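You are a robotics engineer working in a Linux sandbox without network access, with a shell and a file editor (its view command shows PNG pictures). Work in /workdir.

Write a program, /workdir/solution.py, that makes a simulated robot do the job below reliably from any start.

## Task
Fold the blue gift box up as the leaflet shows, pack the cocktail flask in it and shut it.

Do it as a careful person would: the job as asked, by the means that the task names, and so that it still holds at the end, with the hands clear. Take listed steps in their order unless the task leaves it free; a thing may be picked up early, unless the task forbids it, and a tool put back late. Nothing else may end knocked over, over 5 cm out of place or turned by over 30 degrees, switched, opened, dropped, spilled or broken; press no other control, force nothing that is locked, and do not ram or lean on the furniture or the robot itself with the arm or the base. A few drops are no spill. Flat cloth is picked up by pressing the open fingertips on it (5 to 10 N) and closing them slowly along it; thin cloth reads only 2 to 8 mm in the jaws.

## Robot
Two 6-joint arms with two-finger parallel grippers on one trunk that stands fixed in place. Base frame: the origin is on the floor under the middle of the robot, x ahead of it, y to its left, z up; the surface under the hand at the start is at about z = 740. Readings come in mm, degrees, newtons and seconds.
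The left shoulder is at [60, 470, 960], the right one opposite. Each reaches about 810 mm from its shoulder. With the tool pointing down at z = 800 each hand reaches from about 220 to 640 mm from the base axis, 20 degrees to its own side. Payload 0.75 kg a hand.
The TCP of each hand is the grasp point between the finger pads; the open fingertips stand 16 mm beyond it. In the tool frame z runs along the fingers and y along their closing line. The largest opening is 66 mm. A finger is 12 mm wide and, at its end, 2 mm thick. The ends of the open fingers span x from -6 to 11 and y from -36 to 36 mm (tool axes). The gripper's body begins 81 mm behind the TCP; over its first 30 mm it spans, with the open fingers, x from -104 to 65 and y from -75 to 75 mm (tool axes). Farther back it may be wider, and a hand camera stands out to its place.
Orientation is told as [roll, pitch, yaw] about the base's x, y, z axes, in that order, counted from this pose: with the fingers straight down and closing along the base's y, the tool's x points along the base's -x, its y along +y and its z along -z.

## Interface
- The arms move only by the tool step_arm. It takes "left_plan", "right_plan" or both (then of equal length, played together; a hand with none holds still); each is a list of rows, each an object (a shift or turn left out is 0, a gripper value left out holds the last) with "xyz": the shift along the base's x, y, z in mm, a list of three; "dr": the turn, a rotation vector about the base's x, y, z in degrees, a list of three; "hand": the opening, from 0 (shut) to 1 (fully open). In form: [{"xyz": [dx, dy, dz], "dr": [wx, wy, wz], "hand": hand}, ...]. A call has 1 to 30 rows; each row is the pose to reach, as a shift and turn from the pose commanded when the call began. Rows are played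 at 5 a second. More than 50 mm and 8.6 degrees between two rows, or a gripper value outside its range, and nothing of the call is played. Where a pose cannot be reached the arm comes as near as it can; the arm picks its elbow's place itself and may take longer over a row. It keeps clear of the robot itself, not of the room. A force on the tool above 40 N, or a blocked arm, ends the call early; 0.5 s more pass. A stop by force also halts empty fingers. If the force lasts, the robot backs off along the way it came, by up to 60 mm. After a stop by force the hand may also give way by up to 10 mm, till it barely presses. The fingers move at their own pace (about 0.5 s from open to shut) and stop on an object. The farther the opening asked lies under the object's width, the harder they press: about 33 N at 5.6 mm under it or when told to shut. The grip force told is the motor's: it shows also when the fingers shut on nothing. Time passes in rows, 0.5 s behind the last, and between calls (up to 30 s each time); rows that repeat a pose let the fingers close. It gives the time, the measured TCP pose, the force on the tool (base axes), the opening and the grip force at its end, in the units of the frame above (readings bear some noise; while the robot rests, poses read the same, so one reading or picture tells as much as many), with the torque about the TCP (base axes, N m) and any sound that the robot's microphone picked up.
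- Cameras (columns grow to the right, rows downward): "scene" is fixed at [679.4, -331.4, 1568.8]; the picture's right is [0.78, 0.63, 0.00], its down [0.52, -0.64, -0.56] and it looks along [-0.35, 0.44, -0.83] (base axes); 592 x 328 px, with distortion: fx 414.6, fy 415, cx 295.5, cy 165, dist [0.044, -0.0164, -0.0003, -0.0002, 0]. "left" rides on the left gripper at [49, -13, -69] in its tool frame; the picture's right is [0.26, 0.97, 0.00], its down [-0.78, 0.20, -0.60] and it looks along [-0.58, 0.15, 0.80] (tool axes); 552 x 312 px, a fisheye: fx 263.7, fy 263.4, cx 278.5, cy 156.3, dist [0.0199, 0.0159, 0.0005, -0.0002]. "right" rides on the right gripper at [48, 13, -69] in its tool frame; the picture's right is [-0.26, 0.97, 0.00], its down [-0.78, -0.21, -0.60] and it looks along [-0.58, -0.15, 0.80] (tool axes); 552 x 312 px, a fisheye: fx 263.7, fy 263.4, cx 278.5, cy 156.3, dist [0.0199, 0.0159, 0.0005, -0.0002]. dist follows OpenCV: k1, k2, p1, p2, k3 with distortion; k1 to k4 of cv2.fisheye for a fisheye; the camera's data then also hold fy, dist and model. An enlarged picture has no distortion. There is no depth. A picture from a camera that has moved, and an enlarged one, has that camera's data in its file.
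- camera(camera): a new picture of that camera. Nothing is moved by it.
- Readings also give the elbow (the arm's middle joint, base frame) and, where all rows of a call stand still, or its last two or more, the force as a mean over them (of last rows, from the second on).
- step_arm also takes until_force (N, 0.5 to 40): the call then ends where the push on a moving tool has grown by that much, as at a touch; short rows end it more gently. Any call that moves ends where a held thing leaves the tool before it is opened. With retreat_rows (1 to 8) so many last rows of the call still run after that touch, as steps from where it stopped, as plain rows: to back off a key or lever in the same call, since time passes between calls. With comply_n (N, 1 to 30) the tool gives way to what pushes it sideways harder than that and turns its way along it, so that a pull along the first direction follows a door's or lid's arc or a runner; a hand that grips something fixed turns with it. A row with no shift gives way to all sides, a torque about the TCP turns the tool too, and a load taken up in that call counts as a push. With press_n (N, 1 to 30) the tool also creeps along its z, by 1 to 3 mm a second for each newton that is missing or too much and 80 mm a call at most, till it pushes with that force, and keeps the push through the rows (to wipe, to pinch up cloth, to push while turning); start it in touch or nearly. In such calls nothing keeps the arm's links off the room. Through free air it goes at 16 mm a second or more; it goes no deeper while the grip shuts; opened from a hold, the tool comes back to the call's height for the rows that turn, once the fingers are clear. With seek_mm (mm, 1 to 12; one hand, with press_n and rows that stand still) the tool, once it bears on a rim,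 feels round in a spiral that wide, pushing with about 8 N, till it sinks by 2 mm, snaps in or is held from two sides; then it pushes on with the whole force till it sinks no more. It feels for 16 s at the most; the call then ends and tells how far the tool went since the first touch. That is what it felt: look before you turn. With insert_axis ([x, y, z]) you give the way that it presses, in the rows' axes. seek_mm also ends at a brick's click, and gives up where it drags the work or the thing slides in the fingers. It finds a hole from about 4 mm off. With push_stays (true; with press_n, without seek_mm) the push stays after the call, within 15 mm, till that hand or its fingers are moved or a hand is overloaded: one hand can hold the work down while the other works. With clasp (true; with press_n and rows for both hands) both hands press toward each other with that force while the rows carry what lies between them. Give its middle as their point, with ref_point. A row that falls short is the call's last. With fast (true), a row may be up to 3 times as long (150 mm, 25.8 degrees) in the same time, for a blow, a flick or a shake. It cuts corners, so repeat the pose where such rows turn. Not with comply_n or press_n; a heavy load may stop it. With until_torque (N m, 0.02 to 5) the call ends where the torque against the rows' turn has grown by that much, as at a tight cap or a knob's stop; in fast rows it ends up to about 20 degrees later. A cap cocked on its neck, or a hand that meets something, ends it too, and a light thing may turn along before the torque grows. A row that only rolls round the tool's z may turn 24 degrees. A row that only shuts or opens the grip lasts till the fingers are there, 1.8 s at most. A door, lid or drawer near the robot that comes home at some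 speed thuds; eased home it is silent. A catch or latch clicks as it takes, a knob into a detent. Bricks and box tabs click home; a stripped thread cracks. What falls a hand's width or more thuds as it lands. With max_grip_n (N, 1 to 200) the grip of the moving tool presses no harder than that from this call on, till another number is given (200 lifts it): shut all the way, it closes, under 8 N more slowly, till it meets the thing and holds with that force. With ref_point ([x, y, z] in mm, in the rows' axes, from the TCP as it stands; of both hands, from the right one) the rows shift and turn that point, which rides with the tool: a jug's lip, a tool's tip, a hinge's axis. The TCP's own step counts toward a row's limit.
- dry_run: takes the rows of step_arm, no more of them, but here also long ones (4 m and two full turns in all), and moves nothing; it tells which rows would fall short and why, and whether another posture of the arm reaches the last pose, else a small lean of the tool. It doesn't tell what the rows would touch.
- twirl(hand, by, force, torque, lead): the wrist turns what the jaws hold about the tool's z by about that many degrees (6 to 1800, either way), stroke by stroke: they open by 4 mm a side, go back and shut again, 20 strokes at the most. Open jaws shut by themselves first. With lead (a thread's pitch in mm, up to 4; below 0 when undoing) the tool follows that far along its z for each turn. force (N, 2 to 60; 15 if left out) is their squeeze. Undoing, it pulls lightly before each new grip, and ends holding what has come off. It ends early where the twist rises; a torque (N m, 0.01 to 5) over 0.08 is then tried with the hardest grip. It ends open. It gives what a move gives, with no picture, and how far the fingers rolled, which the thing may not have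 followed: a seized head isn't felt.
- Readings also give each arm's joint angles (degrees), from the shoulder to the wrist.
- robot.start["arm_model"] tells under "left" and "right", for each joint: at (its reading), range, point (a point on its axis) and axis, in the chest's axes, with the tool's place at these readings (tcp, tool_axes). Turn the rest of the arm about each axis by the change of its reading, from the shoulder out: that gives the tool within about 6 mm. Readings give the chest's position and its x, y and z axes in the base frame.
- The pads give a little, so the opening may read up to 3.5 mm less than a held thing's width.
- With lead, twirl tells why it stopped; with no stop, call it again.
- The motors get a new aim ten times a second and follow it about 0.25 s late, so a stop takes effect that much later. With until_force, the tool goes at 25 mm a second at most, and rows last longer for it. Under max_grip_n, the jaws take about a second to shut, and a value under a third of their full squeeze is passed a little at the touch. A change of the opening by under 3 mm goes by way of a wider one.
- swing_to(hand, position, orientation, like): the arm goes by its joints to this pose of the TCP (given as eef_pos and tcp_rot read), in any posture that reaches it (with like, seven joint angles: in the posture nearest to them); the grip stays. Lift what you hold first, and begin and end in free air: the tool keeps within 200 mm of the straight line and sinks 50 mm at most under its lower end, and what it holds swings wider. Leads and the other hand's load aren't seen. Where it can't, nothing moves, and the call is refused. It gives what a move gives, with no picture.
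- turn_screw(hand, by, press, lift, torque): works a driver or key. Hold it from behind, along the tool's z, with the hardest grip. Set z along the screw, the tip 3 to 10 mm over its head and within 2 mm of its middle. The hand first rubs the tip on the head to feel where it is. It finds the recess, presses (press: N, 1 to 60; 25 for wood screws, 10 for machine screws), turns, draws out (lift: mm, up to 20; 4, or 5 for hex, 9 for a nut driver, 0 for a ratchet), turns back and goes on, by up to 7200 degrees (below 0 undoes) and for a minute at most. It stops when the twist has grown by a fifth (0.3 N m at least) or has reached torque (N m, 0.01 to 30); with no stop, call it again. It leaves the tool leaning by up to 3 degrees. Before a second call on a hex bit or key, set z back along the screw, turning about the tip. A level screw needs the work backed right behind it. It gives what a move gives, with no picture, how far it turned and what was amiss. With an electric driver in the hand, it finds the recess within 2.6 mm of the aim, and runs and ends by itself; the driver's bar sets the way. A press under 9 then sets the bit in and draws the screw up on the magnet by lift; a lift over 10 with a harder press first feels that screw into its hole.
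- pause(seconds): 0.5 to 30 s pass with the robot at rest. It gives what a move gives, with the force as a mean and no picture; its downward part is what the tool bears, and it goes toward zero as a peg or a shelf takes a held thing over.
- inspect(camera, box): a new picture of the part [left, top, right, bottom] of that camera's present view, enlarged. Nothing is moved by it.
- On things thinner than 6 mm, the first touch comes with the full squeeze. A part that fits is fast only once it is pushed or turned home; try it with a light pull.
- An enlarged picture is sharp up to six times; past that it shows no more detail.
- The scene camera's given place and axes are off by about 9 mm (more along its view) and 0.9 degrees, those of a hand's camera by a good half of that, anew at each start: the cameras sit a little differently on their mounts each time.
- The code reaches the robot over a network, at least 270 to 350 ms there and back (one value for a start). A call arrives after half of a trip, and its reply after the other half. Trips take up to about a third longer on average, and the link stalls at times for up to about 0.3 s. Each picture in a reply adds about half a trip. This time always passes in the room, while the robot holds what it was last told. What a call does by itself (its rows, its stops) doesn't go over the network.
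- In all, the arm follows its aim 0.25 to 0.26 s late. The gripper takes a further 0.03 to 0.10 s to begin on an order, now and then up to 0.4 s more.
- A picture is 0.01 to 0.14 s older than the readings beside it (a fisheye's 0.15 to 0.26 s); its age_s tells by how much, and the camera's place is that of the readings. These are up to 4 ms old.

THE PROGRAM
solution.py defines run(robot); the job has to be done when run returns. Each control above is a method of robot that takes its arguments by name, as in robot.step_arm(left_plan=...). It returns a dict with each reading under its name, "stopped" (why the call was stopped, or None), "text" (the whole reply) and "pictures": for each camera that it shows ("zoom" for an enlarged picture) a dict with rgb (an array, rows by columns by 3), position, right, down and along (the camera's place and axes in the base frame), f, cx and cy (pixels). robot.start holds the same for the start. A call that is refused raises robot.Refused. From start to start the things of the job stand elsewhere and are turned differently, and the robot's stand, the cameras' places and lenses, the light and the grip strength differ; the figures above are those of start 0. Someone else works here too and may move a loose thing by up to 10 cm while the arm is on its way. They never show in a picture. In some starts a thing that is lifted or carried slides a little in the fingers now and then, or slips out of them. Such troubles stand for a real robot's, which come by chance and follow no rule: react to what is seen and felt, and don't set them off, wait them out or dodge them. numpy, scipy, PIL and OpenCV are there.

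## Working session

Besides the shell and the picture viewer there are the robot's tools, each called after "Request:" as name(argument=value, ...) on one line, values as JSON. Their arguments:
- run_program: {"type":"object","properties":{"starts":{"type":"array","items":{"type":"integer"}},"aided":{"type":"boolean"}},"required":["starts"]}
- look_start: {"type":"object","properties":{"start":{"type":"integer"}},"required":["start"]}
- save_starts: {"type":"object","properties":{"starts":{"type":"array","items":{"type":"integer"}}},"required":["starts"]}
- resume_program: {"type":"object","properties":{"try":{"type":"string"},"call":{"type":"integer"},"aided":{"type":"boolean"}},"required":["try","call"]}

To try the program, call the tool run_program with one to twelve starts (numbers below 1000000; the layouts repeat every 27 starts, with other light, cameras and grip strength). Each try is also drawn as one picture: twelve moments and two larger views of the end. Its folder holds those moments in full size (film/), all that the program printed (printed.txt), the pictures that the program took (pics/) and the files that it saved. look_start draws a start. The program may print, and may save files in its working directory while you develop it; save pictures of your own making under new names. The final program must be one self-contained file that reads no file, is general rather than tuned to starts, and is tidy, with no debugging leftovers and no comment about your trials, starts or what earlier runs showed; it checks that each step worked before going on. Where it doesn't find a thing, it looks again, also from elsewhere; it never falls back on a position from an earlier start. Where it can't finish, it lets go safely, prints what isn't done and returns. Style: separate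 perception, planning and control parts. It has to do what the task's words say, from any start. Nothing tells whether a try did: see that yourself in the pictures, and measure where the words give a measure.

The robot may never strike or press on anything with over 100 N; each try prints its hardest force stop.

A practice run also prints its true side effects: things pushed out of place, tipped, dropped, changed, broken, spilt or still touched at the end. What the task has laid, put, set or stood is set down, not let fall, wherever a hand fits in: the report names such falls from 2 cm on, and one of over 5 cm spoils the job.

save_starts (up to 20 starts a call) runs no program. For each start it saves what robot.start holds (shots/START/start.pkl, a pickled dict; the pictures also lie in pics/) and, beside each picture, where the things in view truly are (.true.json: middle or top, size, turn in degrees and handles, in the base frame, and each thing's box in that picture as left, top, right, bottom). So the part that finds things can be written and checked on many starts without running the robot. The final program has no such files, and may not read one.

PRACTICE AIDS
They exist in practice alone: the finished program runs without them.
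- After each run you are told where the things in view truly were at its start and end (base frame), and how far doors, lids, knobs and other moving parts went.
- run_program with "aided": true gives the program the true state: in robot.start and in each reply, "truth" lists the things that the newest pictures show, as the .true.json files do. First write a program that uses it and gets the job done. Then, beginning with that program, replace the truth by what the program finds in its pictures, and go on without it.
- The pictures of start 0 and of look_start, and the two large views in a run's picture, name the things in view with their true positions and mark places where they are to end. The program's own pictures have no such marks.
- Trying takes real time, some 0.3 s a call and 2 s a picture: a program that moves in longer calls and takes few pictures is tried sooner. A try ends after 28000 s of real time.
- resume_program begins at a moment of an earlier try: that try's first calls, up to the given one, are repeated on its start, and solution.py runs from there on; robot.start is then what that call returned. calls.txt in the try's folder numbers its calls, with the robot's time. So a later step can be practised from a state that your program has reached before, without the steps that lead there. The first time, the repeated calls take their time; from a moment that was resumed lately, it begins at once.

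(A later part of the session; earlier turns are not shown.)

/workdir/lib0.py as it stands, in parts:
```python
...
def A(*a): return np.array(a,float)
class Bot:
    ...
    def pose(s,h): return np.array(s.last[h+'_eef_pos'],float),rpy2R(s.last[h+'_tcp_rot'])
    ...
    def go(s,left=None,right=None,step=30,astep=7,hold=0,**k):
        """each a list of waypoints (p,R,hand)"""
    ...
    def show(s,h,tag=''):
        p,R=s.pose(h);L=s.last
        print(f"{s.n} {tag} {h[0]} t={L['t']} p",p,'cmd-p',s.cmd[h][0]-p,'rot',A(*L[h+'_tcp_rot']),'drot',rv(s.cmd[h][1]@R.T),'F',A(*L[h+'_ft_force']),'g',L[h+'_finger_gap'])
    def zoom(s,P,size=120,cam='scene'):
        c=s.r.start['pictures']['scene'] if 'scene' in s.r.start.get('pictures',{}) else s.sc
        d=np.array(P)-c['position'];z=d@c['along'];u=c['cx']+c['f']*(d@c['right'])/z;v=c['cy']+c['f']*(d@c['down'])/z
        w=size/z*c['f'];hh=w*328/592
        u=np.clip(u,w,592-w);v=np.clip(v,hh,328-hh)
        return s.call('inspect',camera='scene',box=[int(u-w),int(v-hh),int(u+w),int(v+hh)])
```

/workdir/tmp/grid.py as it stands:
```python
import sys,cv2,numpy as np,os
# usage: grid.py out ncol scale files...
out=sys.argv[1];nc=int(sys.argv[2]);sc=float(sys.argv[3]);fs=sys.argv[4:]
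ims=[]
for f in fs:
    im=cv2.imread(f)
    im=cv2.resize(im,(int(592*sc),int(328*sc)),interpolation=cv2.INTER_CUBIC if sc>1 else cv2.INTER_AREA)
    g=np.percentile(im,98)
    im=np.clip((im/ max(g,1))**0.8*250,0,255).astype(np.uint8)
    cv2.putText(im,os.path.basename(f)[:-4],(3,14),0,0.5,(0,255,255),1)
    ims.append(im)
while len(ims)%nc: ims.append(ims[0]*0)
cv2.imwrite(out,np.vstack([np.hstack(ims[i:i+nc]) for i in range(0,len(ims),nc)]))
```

Request:
run_program(starts=[23], aided=true)

```text
start 23: the program ran to its end; ended at 51 s after 45 calls; force stops 3, the hardest at 58 N; side effects: none; picture: runs/005_start23/film.png
truly, at the start (base frame, mm): blue gift box middle [386.0, 81.0, 741.0], turned -20.0 degrees; cocktail flask middle [343.0, -81.0, 752.0], turned -53.0 degrees; blue gift box inside top [387.0, 85.0, 743.0], turned -20.0 degrees; blue gift box left lid wing middle [350.0, 258.0, 741.0], turned to 0.0 degrees (shut 90.0, open 0.0); blue gift box left back ear middle [312.0, 189.0, 741.0], turned to 0.0 degrees (shut 90.0, open 0.0); blue gift box back wall middle [413.0, 153.0, 741.0], turned to -0.0 degrees (shut 90.0, open 0.0); blue gift box lid middle [439.0, 224.0, 741.0], turned to -0.0 degrees (shut 90.0, open 0.0); blue gift box tuck flap middle [464.0, 291.0, 741.0], turned to -0.0 degrees (shut 90.0, open 0.0); blue gift box left outer wall middle [279.0, 120.0, 741.0], turned to -0.0 degrees (shut 90.0, open 0.0); blue gift box left wall top middle [252.0, 130.0, 741.0], turned to -0.0 degrees (shut 90.0, open 0.0); blue gift box right lid wing middle [528.0, 192.0, 741.0], turned to 0.0 degrees (shut 90.0, open 0.0); blue gift box left inner wall middle [226.0, 140.0, 741.0], turned to 0.0 degrees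 (shut 90.0, open 0.0); blue gift box right back ear middle [513.0, 115.0, 741.0], turned to 0.0 degrees (shut 90.0, open 0.0); blue gift box left front ear middle [259.0, 47.0, 741.0], turned to -0.0 degrees (shut 90.0, open 0.0); blue gift box front wall middle [359.0, 9.0, 741.0], turned to 0.0 degrees (shut 90.0, open 0.0); blue gift box right outer wall middle [493.0, 41.0, 741.0], turned to -0.0 degrees (shut 90.0, open 0.0)
truly, at the end (base frame, mm): blue gift box middle [386.0, 81.0, 741.0], turned -20.0 degrees; cocktail flask middle [343.0, -81.0, 752.0], turned -53.0 degrees; blue gift box inside top [387.0, 85.0, 743.0], turned -20.0 degrees; blue gift box left lid wing middle [350.0, 258.0, 741.0], turned to 0.0 degrees (shut 90.0, open 0.0); blue gift box left back ear middle [312.0, 189.0, 741.0], turned to 0.0 degrees (shut 90.0, open 0.0); blue gift box tuck flap middle [464.0, 291.0, 741.0], turned to -0.0 degrees (shut 90.0, open 0.0); blue gift box lid middle [439.0, 224.0, 741.0], turned to -0.0 degrees (shut 90.0, open 0.0); blue gift box left inner wall middle [226.0, 140.0, 741.0], turned to 0.0 degrees (shut 90.0, open 0.0); blue gift box left wall top middle [252.0, 130.0, 741.0], turned to -0.0 degrees (shut 90.0, open 0.0); blue gift box back wall middle [413.0, 153.0, 741.0], turned to -0.0 degrees (shut 90.0, open 0.0); blue gift box left outer wall middle [279.0, 120.0, 741.0], turned to -0.0 degrees (shut 90.0, open 0.0); blue gift box right lid wing middle [528.0, 192.0, 741.0], turned to 0.0 degrees (shut 90.0, open 0.0); blue gift box left front ear middle [259.0, 47.0, 741.0], turned to -0.0 degrees (shut 90.0, open 0.0); blue gift box right back ear middle [513.0, 115.0, 741.0], turned to 0.0 degrees (shut 90.0, open 0.0); blue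 gift box front wall middle [359.0, 9.0, 741.0], turned to 0.0 degrees (shut 90.0, open 0.0); blue gift box right outer wall middle [493.0, 41.0, 741.0], turned to -0.0 degrees (shut 90.0, open 0.0)
truly, parts that move: blue gift box left lid wing turns from 90 (shut) to 0 (open) degrees: 0 at the start, 0 to 0 on the way, 0 at the end; blue gift box left back ear turns from 90 (shut) to 0 (open) degrees: 0 at the start, 0 to 0 on the way, 0 at the end; blue gift box back wall turns from 90 (shut) to 0 (open) degrees: -0 at the start, -0 to -0 on the way, -0 at the end; blue gift box lid turns from 90 (shut) to 0 (open) degrees: -0 at the start, -0 to -0 on the way, -0 at the end; blue gift box tuck flap turns from 90 (shut) to 0 (open) degrees: -0 at the start, -0 to -0 on the way, -0 at the end; blue gift box left outer wall turns from 90 (shut) to 0 (open) degrees: -0 at the start, -0 to -0 on the way, -0 at the end; blue gift box left wall top turns from 90 (shut) to 0 (open) degrees: -0 at the start, -0 to -0 on the way, -0 at the end; blue gift box right lid wing turns from 90 (shut) to 0 (open) degrees: 0 at the start, 0 to 0 on the way, 0 at the end
  0.7 -0.2] F [ 1.7 -0.2  4.3] g 0.0
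29  l t=33.7 p [300.4 330.1 779.2] cmd-p [-0.4 -0.1 -7.2] rot [-0.7 -0.7  0.1] drot [ 0.7  0.7 -0.1] F [1.3 0.3 3. ] g 0.0
30  l t=34.8 p [300.5 329.8 775.2] cmd-p [-0.5  0.2 -7.2] rot [-0.7 -0.7  0.1] drot [ 0.7  0.7 -0.1] F [ 1.3 -1.2  4.5] g 0.0
31  l t=35.8 p [300.6 329.7 771.1] cmd-p [-0.6  0.3 -7.1] rot [-0.7 -0.7  0.1] drot [ 0.7  0.7 -0.1] F [ 1.6 -0.5  3.3] g 0.0
32  l t=36.9 p [300.5 329.7 766.8] cmd-p [-0.5  0.3 -6.8] rot [-0.7 -0.7  0.1] drot [ 0.7  0.7 -0.1] F [ 1.2 -0.8  3.8] g 0.0
33  l t=38.0 p [300.4 329.8 763. ] cmd-p [-0.4  0.2 -7. ] rot [-0.7 -0.7  0.1] drot [ 0.7  0.7 -0.1] F [1.7 0.4 4.5] g 0.0
34  l t=39.0 p [300.3 329.8 758.6] cmd-p [-0.3  0.2 -6.6] rot [-0.7 -0.7  0.1] drot [ 0.7  0.7 -0.1] F [1.1 0.5 3.4] g 0.0
35  l t=40.1 p [300.3 329.9 755.4] cmd-p [-0.3  0.1 -7.4] rot [-0.7 -0.7  0.1] drot [ 0.7  0.7 -0.1] F [0.9 1.  9.6] g 0.0
36  l t=41.2 p [300.5 330.  755. ] cmd-p [ -0.5   0.  -11. ] rot [-0.7 -0.7  0.1] drot [ 0.7  0.7 -0.1] F [-5.7  3.6 28.4] g 0.0
STOP stopped in row 1 (left hand): the force on the tool passed its limit at 58 N (the readings are from after the stop); the commanded pose is now the measured one
37  l t=42.5 p [300.4 331.3 755. ] cmd-p [0. 0. 0.] rot [-0.1 -0.2 -0.3] drot [0. 0. 0.] F [-7.8  1.8 19.3] g 0.0
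STOP stopped in row 1 (left hand): the force on the tool passed its limit at 54 N (the readings are from after the stop); the commanded pose is now the measured one
38  l t=43.8 p [300.3 331.4 755.3] cmd-p [0. 0. 0.] rot [-0.4 -0.7 -0.2] drot [0. 0. 0.] F [ 1.3 -0.7  8.5] g 0.0
STOP stopped in row 1 (left hand): the force on the tool passed its limit at 46 N (the readings are from after the stop); the commanded pose is now the measured one
40  l t=45.6 p [300.3 331.5 755.3] cmd-p [0. 0. 0.] rot [-0.5 -0.8 -0.2] drot [0. 0. 0.] F [-0.6  0.4  8.5] g 0.0
41  l t=46.6 p [300.5 331.5 754.9] cmd-p [-0.5 -1.5 -6.9] rot [-0.6 -0.9 -0.2] drot [0.1 0.1 0. ] F [-7.5  6.1 35.2] g 0.0
42  l t=47.7 p [300.2 331.4 755.4] cmd-p [-0.2 -1.4  0.6] rot [-0.6 -0.9 -0.2] drot [0.1 0.1 0. ] F [-0.2  0.9  3.2] g 0.0
43  l t=48.7 p [298.9 331.7 760.2] cmd-p [ 1.1 -1.7  3.8] rot [-0.3 -0.5 -0.2] drot [-0.2 -0.3 -0. ] F [ 2.2 -1.1 -6.2] g 0.0
44  l t=49.8 p [298.3 331.7 768.3] cmd-p [ 1.7 -1.7  3.7] rot [-0.3 -0.5 -0.2] drot [-0.2 -0.3 -0. ] F [ 2.3 -0.7 -6.1] g 0.0
45  l t=50.9 p [297.6 332.2 775.1] cmd-p [ 2.4 -2.2  4.9] rot [-0.2 -0.3 -0.2] drot [-0.3 -0.5 -0. ] F [ 0.5  0.2 -6.7] g 0.0
16
```

```bash
cd /workdir; head -38 runs/005_start23/printed.txt | cut -c1-330; P=runs/005_start23/pics; python3 tmp/grid.py tmp/a.png 3 1.1 $P/004* $P/005*.png $P/006*.png 2>/dev/null; ls $P | grep png | tr '\n' ' '; python3 tmp/grid.py tmp/a.png 3 1.1 $(ls $P/0[0-2]*.png | grep -v 000_ | head -15)
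```

```text
/workdir/runs/005_start23 True
t: 2.1
left_eef_pos: [298.4, 328.8, 851.9]
left_tcp_rot: [0.2, 0.3, 0.3]
left_ft_force: [6.2, -4.5, -2.0]
left_torque: [0.04, 0.17, 0.07]
left_finger_gap: 66.0
left_finger_force: 0.0
left_joint angles: [30.6, 0.5, 0.0, 133.3, 0.0, 46.6, 30.8]
left_elbow: [113.8, 437.8, 1259.0]
right_eef_pos: [279.3, -71.4, 1061.1]
right_tcp_rot: [-0.8, 0.4, 0.3]
right_ft_force: [-0.8, -1.0, -0.7]
right_torque: [0.13, -0.02, 0.03]
right_finger_gap: 66.0
right_finger_force: 0.1
right_joint angles: [61.2, 20.6, 0.0, 61.6, 0.0, 98.8, 60.8]
right_elbow: [138.0, -329.0, 1220.1]
left joints allow a turn about the tool's z of: [200.0, -140.0]
chest position: [-0.0, -0.1, 959.9]
chest axes: [[1.0, 0.0, 0.0], [0.0, 1.0, 0.0], [0.0, 0.0, 1.0]]
['stopped', 'text', 't', 'left_eef_pos', 'left_tcp_rot', 'left_ft_force', 'left_torque', 'left_finger_gap', 'left_finger_force', 'left_joint angles', 'left_elbow', 'right_eef_pos', 'right_tcp_rot', 'right_ft_force', 'right_torque', 'right_finger_gap', 'right_finger_force', 'right_joint angles', 'right_elbow', "left joints allow 
1  l t=2.1 p [298.4 328.8 851.9] cmd-p [ 1.6  1.2 -1.9] rot [0.2 0.3 0.3] drot [-0.2 -0.3 -0.3] F [ 6.2 -4.5 -2. ] g 66.0
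2  l t=3.9 p [298.  329.1 851.4] cmd-p [ 2.   0.9 -1.4] rot [0.2 0.3 0.3] drot [-0.2 -0.3 -0.3] F [ 6.  -3.9 -2.6] g 66.0
3  l t=5.8 p [297.9 329.2 851.4] cmd-p [ 2.1  0.8 -1.4] rot [0.2 0.3 0.3] drot [-0.2 -0.3 -0.3] F [ 4.8 -3.1 -2.6] g 66.0
7  l t=9.8 p [298.7 330.  851.7] cmd-p [ 1.3  0.  -1.7] rot [-0.1  0.1 -0.1] drot [ 0.1 -0.1  0.1] F [ 4.8 -3.3 -1.9] g 0.0
11  l t=13.5 p [298.4 329.9 851.7] cmd-p [ 1.6  0.1 -1.7] rot [-0.1  0.2 -0.1] drot [ 0.1 -0.2  0.1] F [ 2.7 -2.3 -1.6] g 33.0
15  l t=19.4 p [296.1 331.4 853.2] cmd-p [ 3.9 -1.4 -3.2] rot [ -1.5  -0.3 -89.8] drot [ 0.3 -1.5 -0.2] F [-3.7  1.8 -0.9] g 66.0
19  l t=22.9 p [296.5 330.9 853.5] cmd-p [ 3.5 -0.9 -3.5] rot [ -1.5  -0.4 -89.9] drot [ 0.4 -1.5 -0.1] F [-0.4  0.3 -0.3] g 0.0
23  l t=27.6 p [299.  330.4 852.6] cmd-p [ 1.  -0.4 -2.6] rot [ -0.9  -0.1 -45.3] drot [ 0.7 -0.6  0.3] F [ 4.7 -2.5  0.1] g 0.0
27  l t=31.4 p [300.8 329.5 786.8] cmd-p [-0.8  0.5 -6.8] rot [-0.7 -0.6  0.2] drot [ 0.7  0.6 -0.2] F [1.8 0.4 3. ] g 0.0
28  l t=32.6 p [300.6 329.8 782.9] cmd-p [-0.6  0.2 -6.9] rot [-0.7 -0.7  0.2] drot [ 0.7  0.7 -0.2] F [ 1.7 -0.2  4.3] g 0.0
29  l t=33.7 p [300.4 330.1 779.2] cmd-p [-0.4 -0.1 -7.2] rot [-0.7 -0.7  0.1] drot [ 0.7  0.7 -0.1] F [1.3 0.3 3. ] g 0.0
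30  l t=34.8 p [300.5 329.8 775.2] cmd-p [-0.5  0.2 -7.2] rot [-0.7 -0.7  0.1] drot [ 0.7  0.7 -0.1] F [ 1.3 -1.2  4.5] g 0.0
31  l t=35.8 p [300.6 329.7 771.1] cmd-p [-0.6  0.3 -7.1] rot [-0.7 -0.7  0.1] drot [ 0.7  0.7 -0.1] F [ 1.6 -0.5  3.3] g 0.0
32  l t=36.9 p [300.5 329.7 766.8] cmd-p [-0.5  0.3 -6.8] rot [-0.7 -0.7  0.1] drot [ 0.7  0.7 -0.1] F [ 1.2 -0.8  3.8] g 0.0
33  l t=38.0 p [300.4 329.8 763. ] cmd-p [-0.4  0.2 -7. ] rot [-0.7 -0.7  0.1] drot [ 0.7  0.7 -0.1] F [1.7 0.4 4.5] g 0.0
34  l t=39.0 p [300.3 329.8 758.6] cmd-p [-0.3  0.2 -6.6] rot [-0.7 -0.7  0.1] drot [ 0.7  0.7 -0.1] F [1.1 0.5 3.4] g 0.0
000_left.png 000_right.png 000_scene.png 005_zoom.png 006_zoom.png 007_left.png 009_zoom.png 010_zoom.png 011_left.png 014_zoom.png 015_zoom.png 016_left.png 019_zoom.png 020_zoom.png 021_left.png 023_zoom.png 024_zoom.png 025_left.png 028_zoom.png 029_zoom.png 030_left.png 046_zoom.png 
```

View /workdir/tmp/a.png

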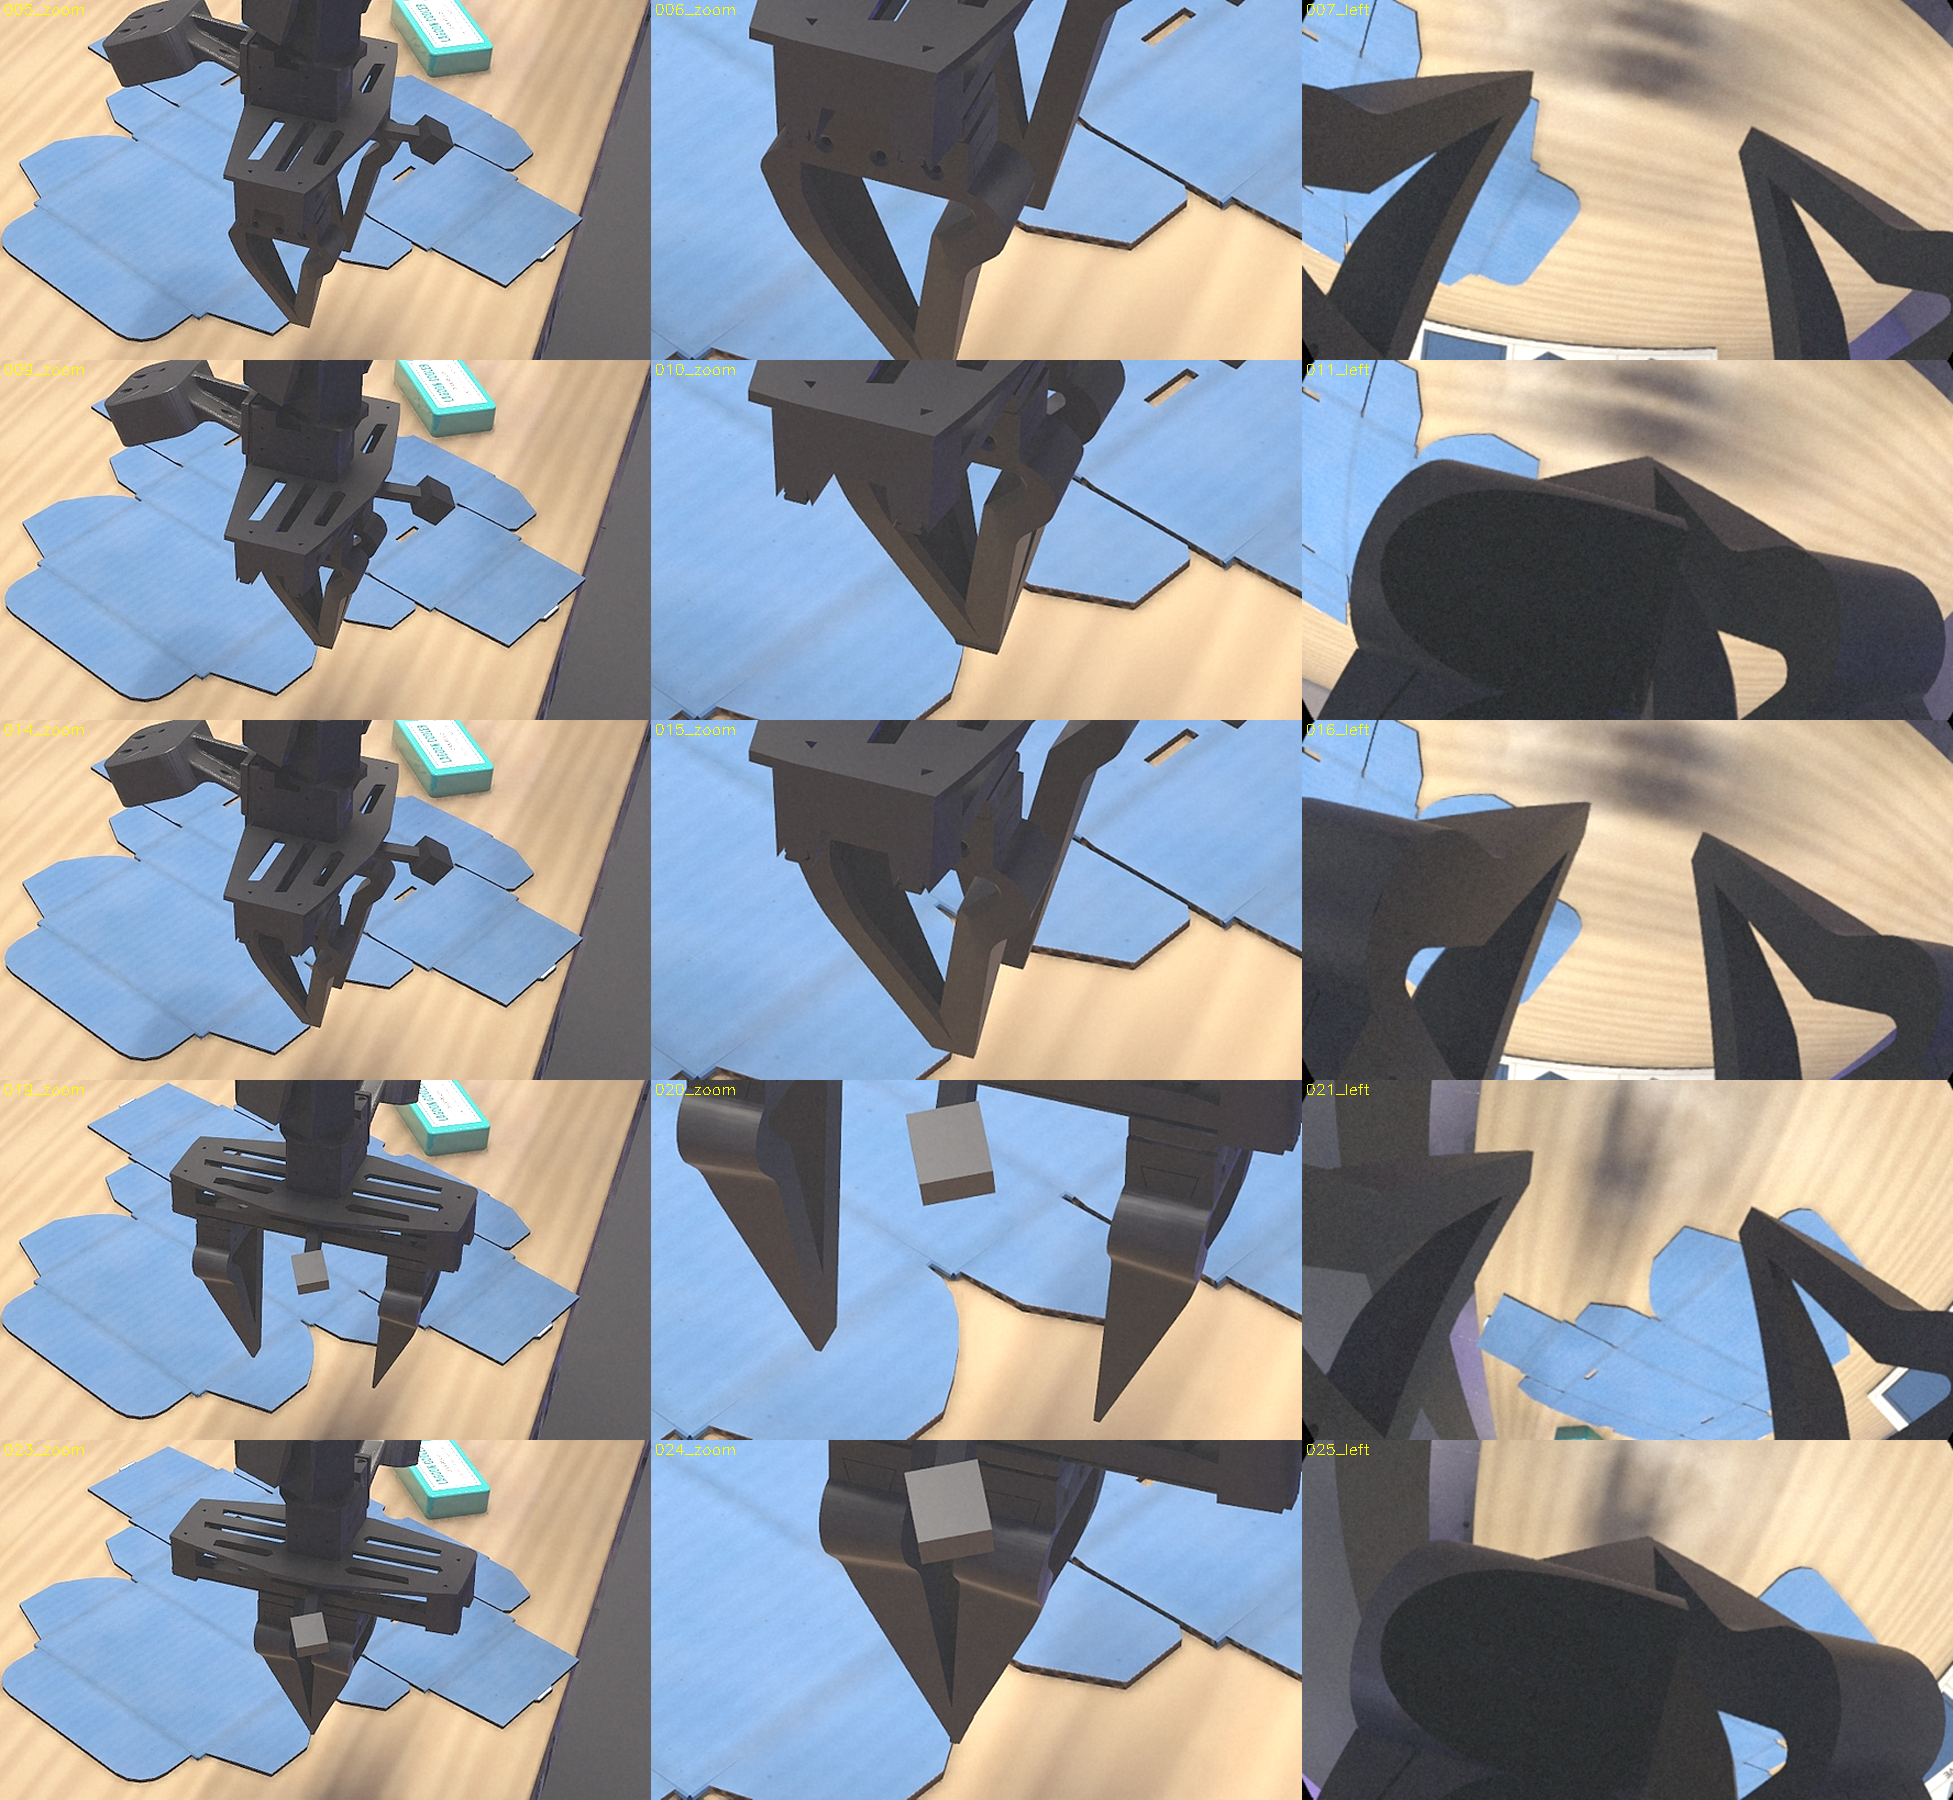

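```bash
cd /workdir; cat > tmp/rect.py <<'E'
import json,cv2,numpy as np
from scipy.optimize import least_squares
def load(f):
    c=json.load(open(f+'.json'));c={k:np.array(v) if isinstance(v,list) else v for k,v in c.items()};c['rgb']=cv2.imread(f+'.png');return c
def proj(c,P):
    d=P-c['position'];z=d@c['along'];return np.stack([c['cx']+c['f']*(d@c['right'])/z,c['cy']+c['f']*(d@c['down'])/z],-1)
th=np.radians(19.0);C=np.array([293,114.])
X=np.array([np.cos(th),np.sin(th)]);Y=np.array([-X[1],X[0]])
S=4
gx=np.arange(270,-130,-1/S);gy=np.arange(220,-220,-1/S)
GX,GY=np.meshgrid(gx,gy,indexing='ij')
P=np.dstack([C[0]+GX*X[0]+GY*Y[0],C[1]+GX*X[1]+GY*Y[1],GX*0+742.5])
out=np.zeros(GX.shape+(3,),np.uint8)
for k in [2,3,4,5]:
    c=load(f'runs/004_start18/pics/00{k}_zoom');uv=proj(c,P).astype(np.float32)
    im=cv2.remap(c['rgb'],uv[...,0],uv[...,1],cv2.INTER_CUBIC)
    m=(uv[...,0]>1)&(uv[...,0]<590)&(uv[...,1]>1)&(uv[...,1]<326)
    out[m]=im[m]
cv2.imwrite('tmp/rect.png',out)
o=out.copy()
for x in range(-120,270,20):
    r=int((270-x)*S);cv2.line(o,(0,r),(o.shape[1],r),(0,0,0),1);cv2.putText(o,str(x),(2,r-2),0,.5,(0,0,255),1)
for y in range(-200,220,20):
    r=int((220-y)*S);cv2.line(o,(r,0),(r,o.shape[0]),(0,0,0),1);cv2.putText(o,str(y),(r+2,15),0,.5,(0,0,255),1)
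cv2.imwrite('tmp/a.png',cv2.convertScaleAbs(o,alpha=1.3))
m=(out[...,0].astype(int)-out[...,2]>25).astype(np.uint8)
cs,_=cv2.findContours(m,cv2.RETR_LIST,cv2.CHAIN_APPROX_NONE)
for c in sorted(cs,key=len)[::-1][:5]:
    a=cv2.approxPolyDP(c,2.5,True)[:,0]
    print([(float(270-p[1]/S),float(220-p[0]/S)) for p in a])
E
python3 tmp/rect.py
```

```text
[(84.75, 215.25), (49.5, 214.75), (47.75, 216.5), (46.25, 215.75), (32.25, 215.5), (30.75, 216.75), (28.75, 214.75), (7.5, 213.5), (-9.75, 163.0), (-10.0, 159.75), (-14.25, 149.75), (-14.0, 113.0), (-12.5, 107.5), (-13.25, 103.75), (-14.75, 103.0), (-16.0, 104.0), (-16.5, 141.25), (-17.5, 140.25), (-56.75, 26.75), (-56.75, 25.25), (-53.0, 20.75), (-52.0, 17.25), (-53.5, 10.5), (-57.5, 6.5), (-62.75, 4.5), (-62.25, -57.25), (-61.5, -57.75), (-61.25, -68.25), (-59.0, -73.25), (-58.25, -91.5), (-44.0, -115.75), (-42.75, -116.75), (-17.5, -116.5), (-13.75, -113.0), (-14.25, -71.0), (-13.25, -69.5), (-12.0, -69.5), (-10.5, -72.5), (-11.75, -77.75), (-11.25, -123.75), (-7.0, -125.25), (-4.0, -171.75), (-2.75, -179.5), (31.5, -179.25), (35.25, -181.5), (37.0, -180.5), (50.25, -180.5), (51.5, -181.25), (53.75, -179.25), (88.5, -179.0), (89.5, -178.25), (91.75, -124.5), (93.25, -123.25), (95.75, -123.25), (96.25, -122.25), (96.0, -77.5), (94.25, -72.0), (95.5, -68.5), (98.0, -69.5), (98.75, -112.0), (103.25, -115.5), (128.0, -115.25), (143.0, -90.0), (144.0, -69.25), (146.75, -66.75), (147.5, -60.0), (149.75, -60.75), (150.75, -66.25), (154.25, -73.0), (161.25, -81.0), (169.25, -87.5), (192.75, -101.0), (226.5, -100.75), (230.5, -91.75), (241.5, -59.75), (248.25, -58.5), (249.0, -54.25), (250.5, -53.25), (270.0, -53.25), (270.0, 93.25), (249.0, 93.0), (246.5, 98.5), (241.0, 98.75), (239.75, 100.0), (225.5, 139.0), (224.0, 140.0), (191.0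, 139.5), (186.25, 137.25), (167.25, 125.5), (158.75, 118.25), (152.25, 110.25), (149.25, 104.0), (148.25, 98.25), (146.25, 97.25), (145.25, 98.5), (145.25, 103.75), (142.25, 106.75), (140.75, 127.25), (126.75, 151.0), (123.75, 152.25), (100.0, 151.75), (96.0, 148.0), (96.25, 105.5), (93.75, 104.75), (92.5, 107.75), (94.0, 113.0), (93.5, 158.25), (92.5, 159.75), (89.5, 160.0), (88.75, 161.75), (85.75, 213.0)]
[(187.75, -180.0), (184.75, -176.75), (150.75, -159.0), (145.25, -156.75), (141.75, -157.0), (139.75, -158.5), (108.0, -219.75), (117.0, -219.5), (145.0, -166.25), (158.0, -172.0), (180.5, -184.5), (173.75, -199.25), (162.5, -219.75), (169.0, -219.75), (187.75, -183.25)]
[(166.5, -184.0), (163.75, -184.25), (156.75, -199.75), (155.25, -200.5), (154.75, -203.5), (152.25, -206.5), (152.5, -207.75), (156.5, -210.75), (158.25, -210.75), (160.0, -209.0), (163.0, -202.25), (164.75, -200.75), (164.5, -198.25), (166.75, -196.5), (167.0, -194.0), (169.0, -192.0), (169.0, -190.25), (166.5, -189.0), (164.5, -186.5), (165.25, -185.5), (168.75, -186.0)]
[(51.5, 101.5), (51.5, 98.75), (50.0, 97.5), (30.0, 97.25), (28.75, 98.5), (28.75, 101.5), (30.25, 102.75), (50.5, 102.75)]
[(53.25, -63.75), (53.0, -66.75), (51.5, -67.75), (32.25, -68.0), (30.5, -66.5), (31.25, -62.75), (52.25, -62.5)]
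```

View /workdir/tmp/a.png

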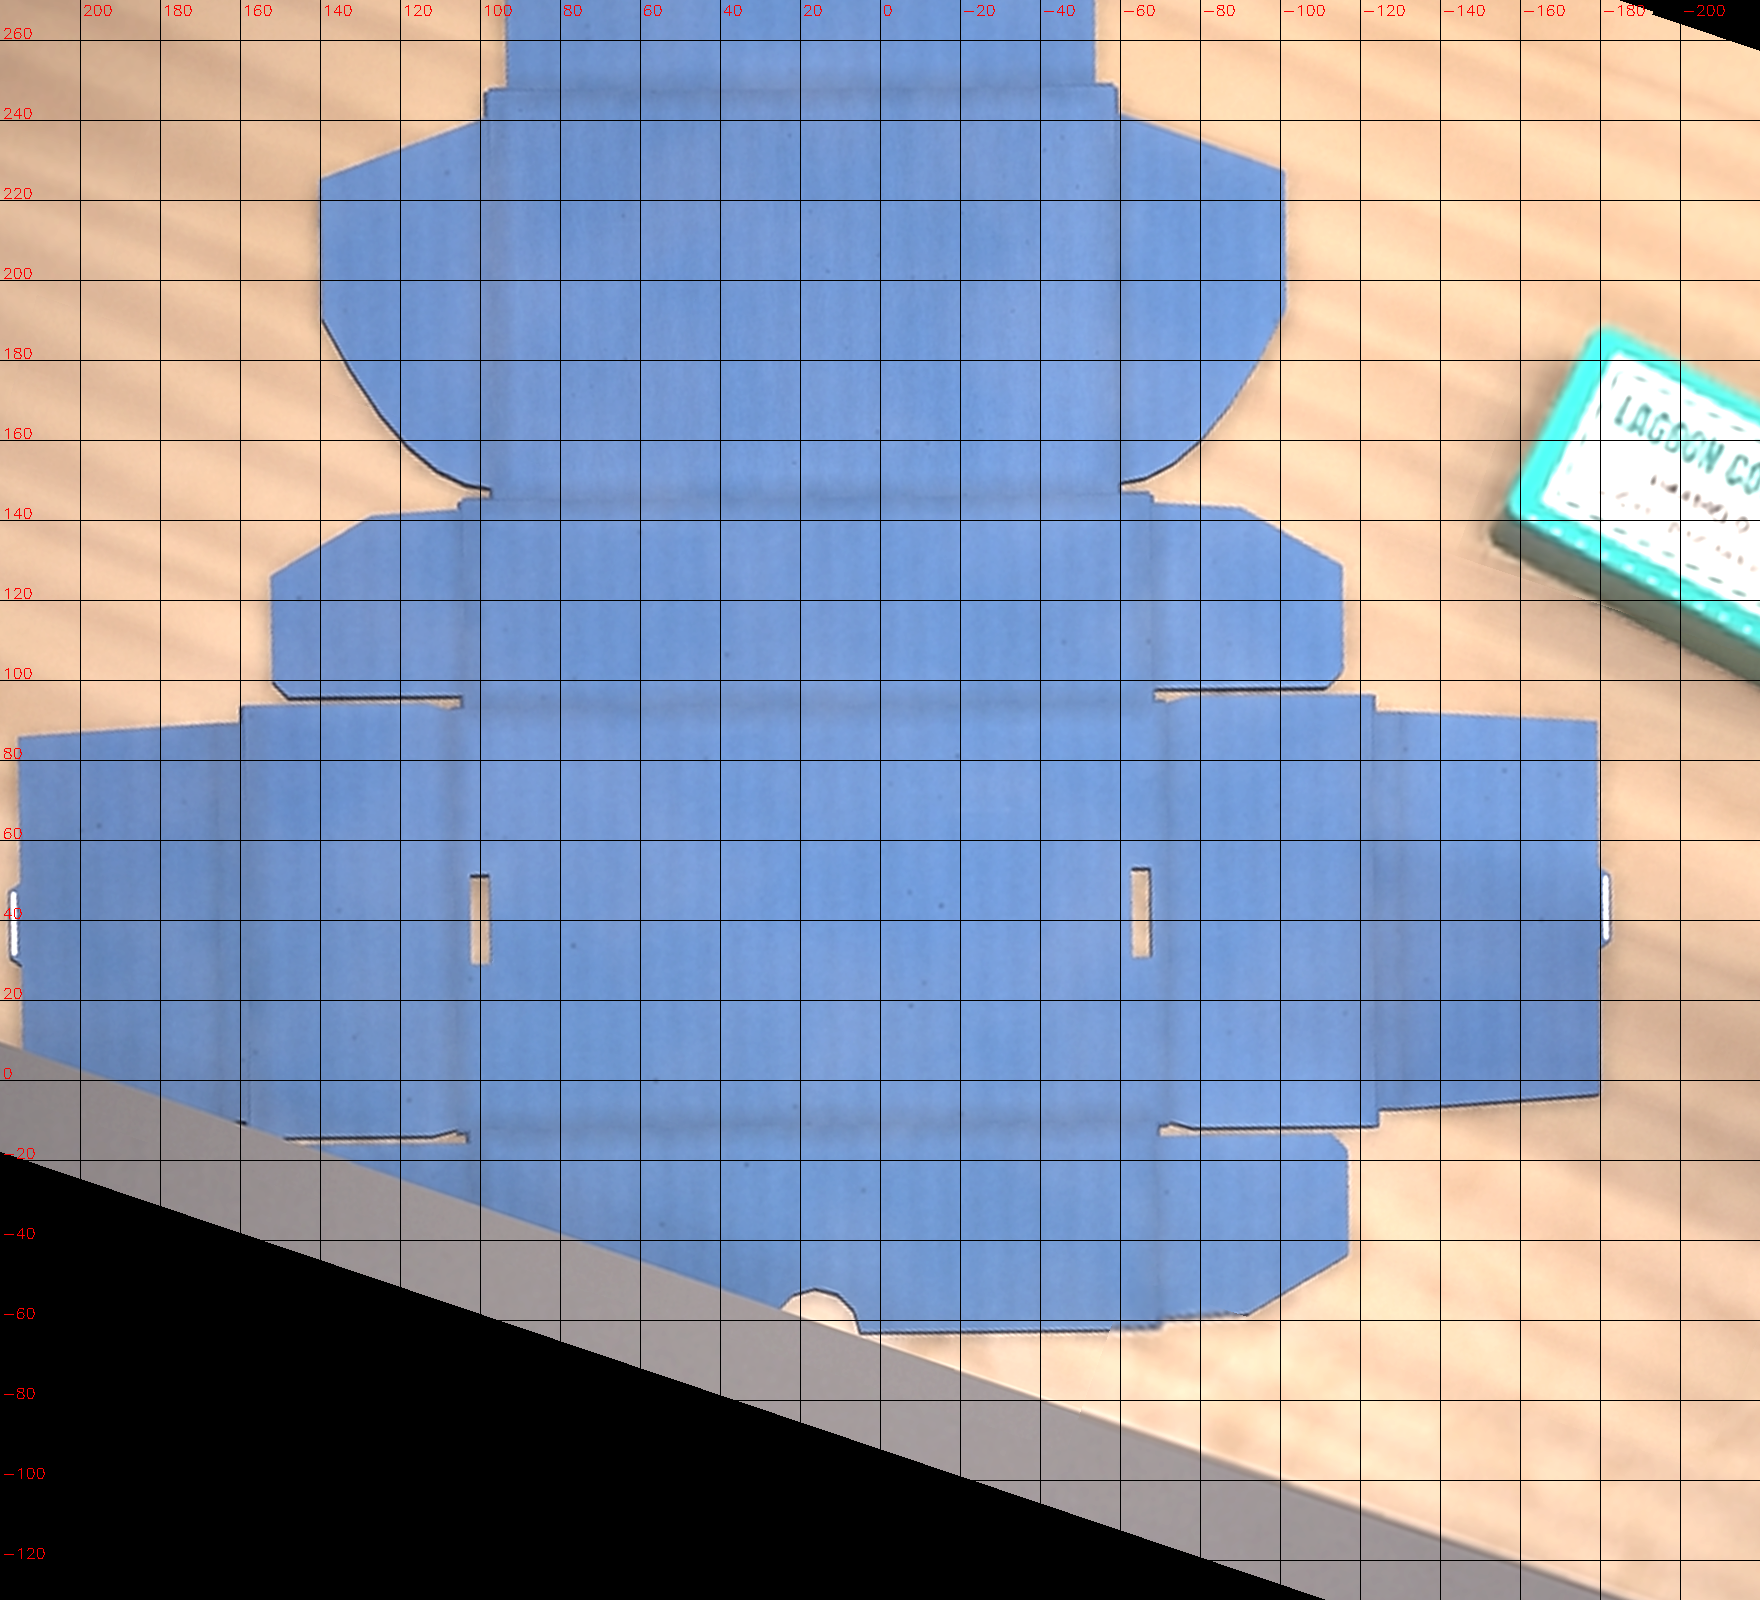

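```bash
cd /workdir; cat >> lib0.py <<'E'
def unit(v): v=np.array(v,float); return v/np.linalg.norm(v)
def toolR(z,y=None,x=None):
    z=unit(z)
    if y is not None:
        y=unit(np.array(y,float)-z*(z@np.array(y,float))); x=np.cross(y,z)
    else:
        x=unit(np.array(x,float)-z*(z@np.array(x,float))); y=np.cross(z,x)
    return np.stack([x,y,z],1)
def angles(r):
    return {t['name'][14:]:t['now'] for t in r.get('truth',[]) if 'now' in t}
def short(r):
    return ' '.join(''.join(w[0] for w in k.split())+'=%.0f'%v for k,v in sorted(angles(r).items()) if abs(v)>1)+' '+' '.join(str((t['centre'],t['yaw'],t['tilt'])) for t in r.get('truth',[]) if t['name']=='blue gift box')
E
cat > solution.py <<'E'
import sys,os
sys.path.insert(0,'/workdir')
from lib0 import *
def run(robot):
    b=Bot(robot)
    b.go(right=(A(480,-480,1050),))
    c=robot.start['pictures']['scene']['position']
    P=A(380,120,900);d=unit(P-c);z=unit(A(0,0,-1)+d*d[2])
    out=[]
    for R in [toolR(z,y=d),toolR(z,x=np.cross(d,z)*0+d),]:
      for g in (1,0):
        b.go(left=(P+z*30,R,g),hold=4);b.show('left')
        r=b.zoom(b.pose('left')[0]-z*70,210); out.append((b.pose('left'),r['pictures']['zoom']))
        r=b.zoom(b.pose('left')[0]-z*20,95); out.append((b.pose('left'),r['pictures']['zoom']))
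    pickle.dump(out,open('sil.pkl','wb'))
E
```

```text
(no output)
```

Request:
run_program(starts=[15])

```text
start 15: the program ran to its end; ended at 19 s after 13 calls; force stops 0; side effects: none; picture: runs/006_start15/film.png
truly, at the start (base frame, mm): blue gift box middle [355.0, 112.0, 741.0], turned -94.0 degrees; cocktail flask middle [468.0, -98.0, 752.0], turned -145.0 degrees; blue gift box inside top [359.0, 112.0, 743.0], turned -94.0 degrees; blue gift box left inner wall middle [368.0, 282.0, 741.0], turned to 0.0 degrees (shut 90.0, open 0.0); blue gift box left wall top middle [366.0, 254.0, 741.0], turned to -0.0 degrees (shut 90.0, open 0.0); blue gift box left back ear middle [438.0, 213.0, 741.0], turned to 0.0 degrees (shut 90.0, open 0.0); blue gift box left outer wall middle [363.0, 226.0, 741.0], turned to -0.0 degrees (shut 90.0, open 0.0); blue gift box right inner wall middle [341.0, -59.0, 741.0], turned to 0.0 degrees (shut 90.0, open 0.0); blue gift box right wall top middle [344.0, -31.0, 741.0], turned to -0.0 degrees (shut 90.0, open 0.0); blue gift box right outer wall middle [346.0, -2.0, 741.0], turned to -0.0 degrees (shut 90.0, open 0.0); blue gift box left lid wing middle [515.0, 195.0, 741.0], turned to 0.0 degrees (shut 90.0, open 0.0); blue gift box right back ear middle [422.0, -1.0, 741.0], turned to 0.0 degrees (shut 90.0, open 0.0); blue gift box left front ear middle [287.0, 225.0, 741.0], turned to -0.0 degrees (shut 90.0, open 0.0); blue gift box right front ear middle [271.0, 11.0, 741.0], turned to -0.0 degrees (shut 90.0, open 0.0); blue gift box back wall middle [431.0, 106.0, 741.0], turned to -0.0 degrees (shut 90.0, open 0.0); blue gift box lid middle [507.0, 100.0, 741.0], turned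 to -0.0 degrees (shut 90.0, open 0.0)
truly, at the end (base frame, mm): blue gift box middle [355.0, 112.0, 741.0], turned -94.0 degrees; cocktail flask middle [468.0, -98.0, 752.0], turned -145.0 degrees; blue gift box inside top [359.0, 112.0, 743.0], turned -94.0 degrees; blue gift box back wall middle [431.0, 106.0, 741.0], turned to -0.0 degrees (shut 90.0, open 0.0); blue gift box front wall middle [278.0, 118.0, 741.0], turned to 0.0 degrees (shut 90.0, open 0.0); blue gift box right outer wall middle [346.0, -2.0, 741.0], turned to -0.0 degrees (shut 90.0, open 0.0); blue gift box right back ear middle [422.0, -1.0, 741.0], turned to 0.0 degrees (shut 90.0, open 0.0); blue gift box left outer wall middle [363.0, 226.0, 741.0], turned to -0.0 degrees (shut 90.0, open 0.0); blue gift box left back ear middle [438.0, 213.0, 741.0], turned to 0.0 degrees (shut 90.0, open 0.0); blue gift box lid middle [507.0, 100.0, 741.0], turned to -0.0 degrees (shut 90.0, open 0.0); blue gift box right wall top middle [344.0, -31.0, 741.0], turned to -0.0 degrees (shut 90.0, open 0.0); blue gift box right front ear middle [271.0, 11.0, 741.0], turned to -0.0 degrees (shut 90.0, open 0.0); blue gift box left front ear middle [287.0, 225.0, 741.0], turned to -0.0 degrees (shut 90.0, open 0.0); blue gift box left wall top middle [366.0, 254.0, 741.0], turned to -0.0 degrees (shut 90.0, open 0.0); blue gift box right lid wing middle [500.0, 5.0, 741.0], turned to 0.0 degrees (shut 90.0, open 0.0); blue gift box right inner wall middle [341.0, -59.0, 741.0], turned to 0.0 degrees (shut 90.0, open 0.0)
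truly, parts that move: blue gift box left inner wall turns from 90 (shut) to 0 (open) degrees: 0 at the start, 0 to 0 on the way, 0 at the end; blue gift box left wall top turns from 90 (shut) to 0 (open) degrees: -0 at the start, -0 to -0 on the way, -0 at the end; blue gift box left back ear turns from 90 (shut) to 0 (open) degrees: 0 at the start, 0 to 0 on the way, 0 at the end; blue gift box left outer wall turns from 90 (shut) to 0 (open) degrees: -0 at the start, -0 to -0 on the way, -0 at the end; blue gift box right inner wall turns from 90 (shut) to 0 (open) degrees: 0 at the start, 0 to 0 on the way, 0 at the end; blue gift box right wall top turns from 90 (shut) to 0 (open) degrees: -0 at the start, -0 to -0 on the way, -0 at the end; blue gift box right outer wall turns from 90 (shut) to 0 (open) degrees: -0 at the start, -0 to -0 on the way, -0 at the end; blue gift box left lid wing turns from 90 (shut) to 0 (open) degrees: 0 at the start, 0 to 0 on the way, 0 at the end
2  l t=6.7 p [375.5 102.9 880.6] cmd-p [ 0.8 -0.7 -4.5] rot [-37.2  -0.4 -11.2] drot [ 0.1  0.4 -0.5] F [0.  0.2 2.9] g 66.1
5  l t=9.9 p [375.4 102.7 879.4] cmd-p [ 0.9 -0.5 -3.3] rot [-37.5  -0.5 -10.9] drot [ 0.4  0.4 -0.8] F [ 2.2 -1.   2. ] g 0.0
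8  l t=15.1 p [372.5 104.1 875.8] cmd-p [ 3.8 -1.9  0.3] rot [  -1.6  -37.6 -101.2] drot [ 0.1 -1.3  0.5] F [-7.4  4.3  1.2] g 65.7
11  l t=18.3 p [373.  103.9 876. ] cmd-p [ 3.3 -1.7  0.1] rot [  -1.4  -37.6 -101.4] drot [ 0.2 -1.2  0.5] F [-4.9  3.2 -0.1] g 0.0
```

```bash
cd /workdir; cat > tmp/sil.py <<'E'
import pickle,cv2,numpy as np
out=pickle.load(open('runs/006_start15/sil.pkl','rb'))
ims=[]
for i,((p,R),c) in enumerate(out):
    if i%2: continue
    ax=0 if i<4 else 1
    S=2.6
    a=np.arange(-150,130,1/S);z=np.arange(-220,60,1/S)
    Z,Aa=np.meshgrid(z,a,indexing='ij')
    P=p+Aa[...,None]*R[:,ax]+Z[...,None]*R[:,2]
    def get(c):
        d=P-c['position'];w=d@c['along'];u=(c['cx']+c['f']*(d@c['right'])/w).astype('f4');v=(c['cy']+c['f']*(d@c['down'])/w).astype('f4')
        return cv2.remap(c['rgb'][...,::-1].copy(),u,v,cv2.INTER_CUBIC),(u>0)&(u<591)&(v>0)&(v<327)
    im,_=get(c);i2,m=get(out[i+1][1]);im[m]=i2[m]
    im=((im/255.)**.6*255).astype('u1')
    for t in range(-140,130,20):
        q=int((t+150)*S);cv2.line(im,(q,0),(q,999),(0,160,0),1);cv2.putText(im,str(t),(q,12),0,.4,(0,0,255))
    for t in range(-200,60,20):
        q=int((t+220)*S);cv2.line(im,(0,q),(999,q),(0,160,0),1);cv2.putText(im,str(t),(0,q),0,.4,(0,0,255))
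    ims.append(im)
cv2.imwrite('tmp/a.png',np.vstack([np.hstack(ims[:2]),np.hstack(ims[2:])]))
E
python3 tmp/sil.py
```

```text
(no output)
```

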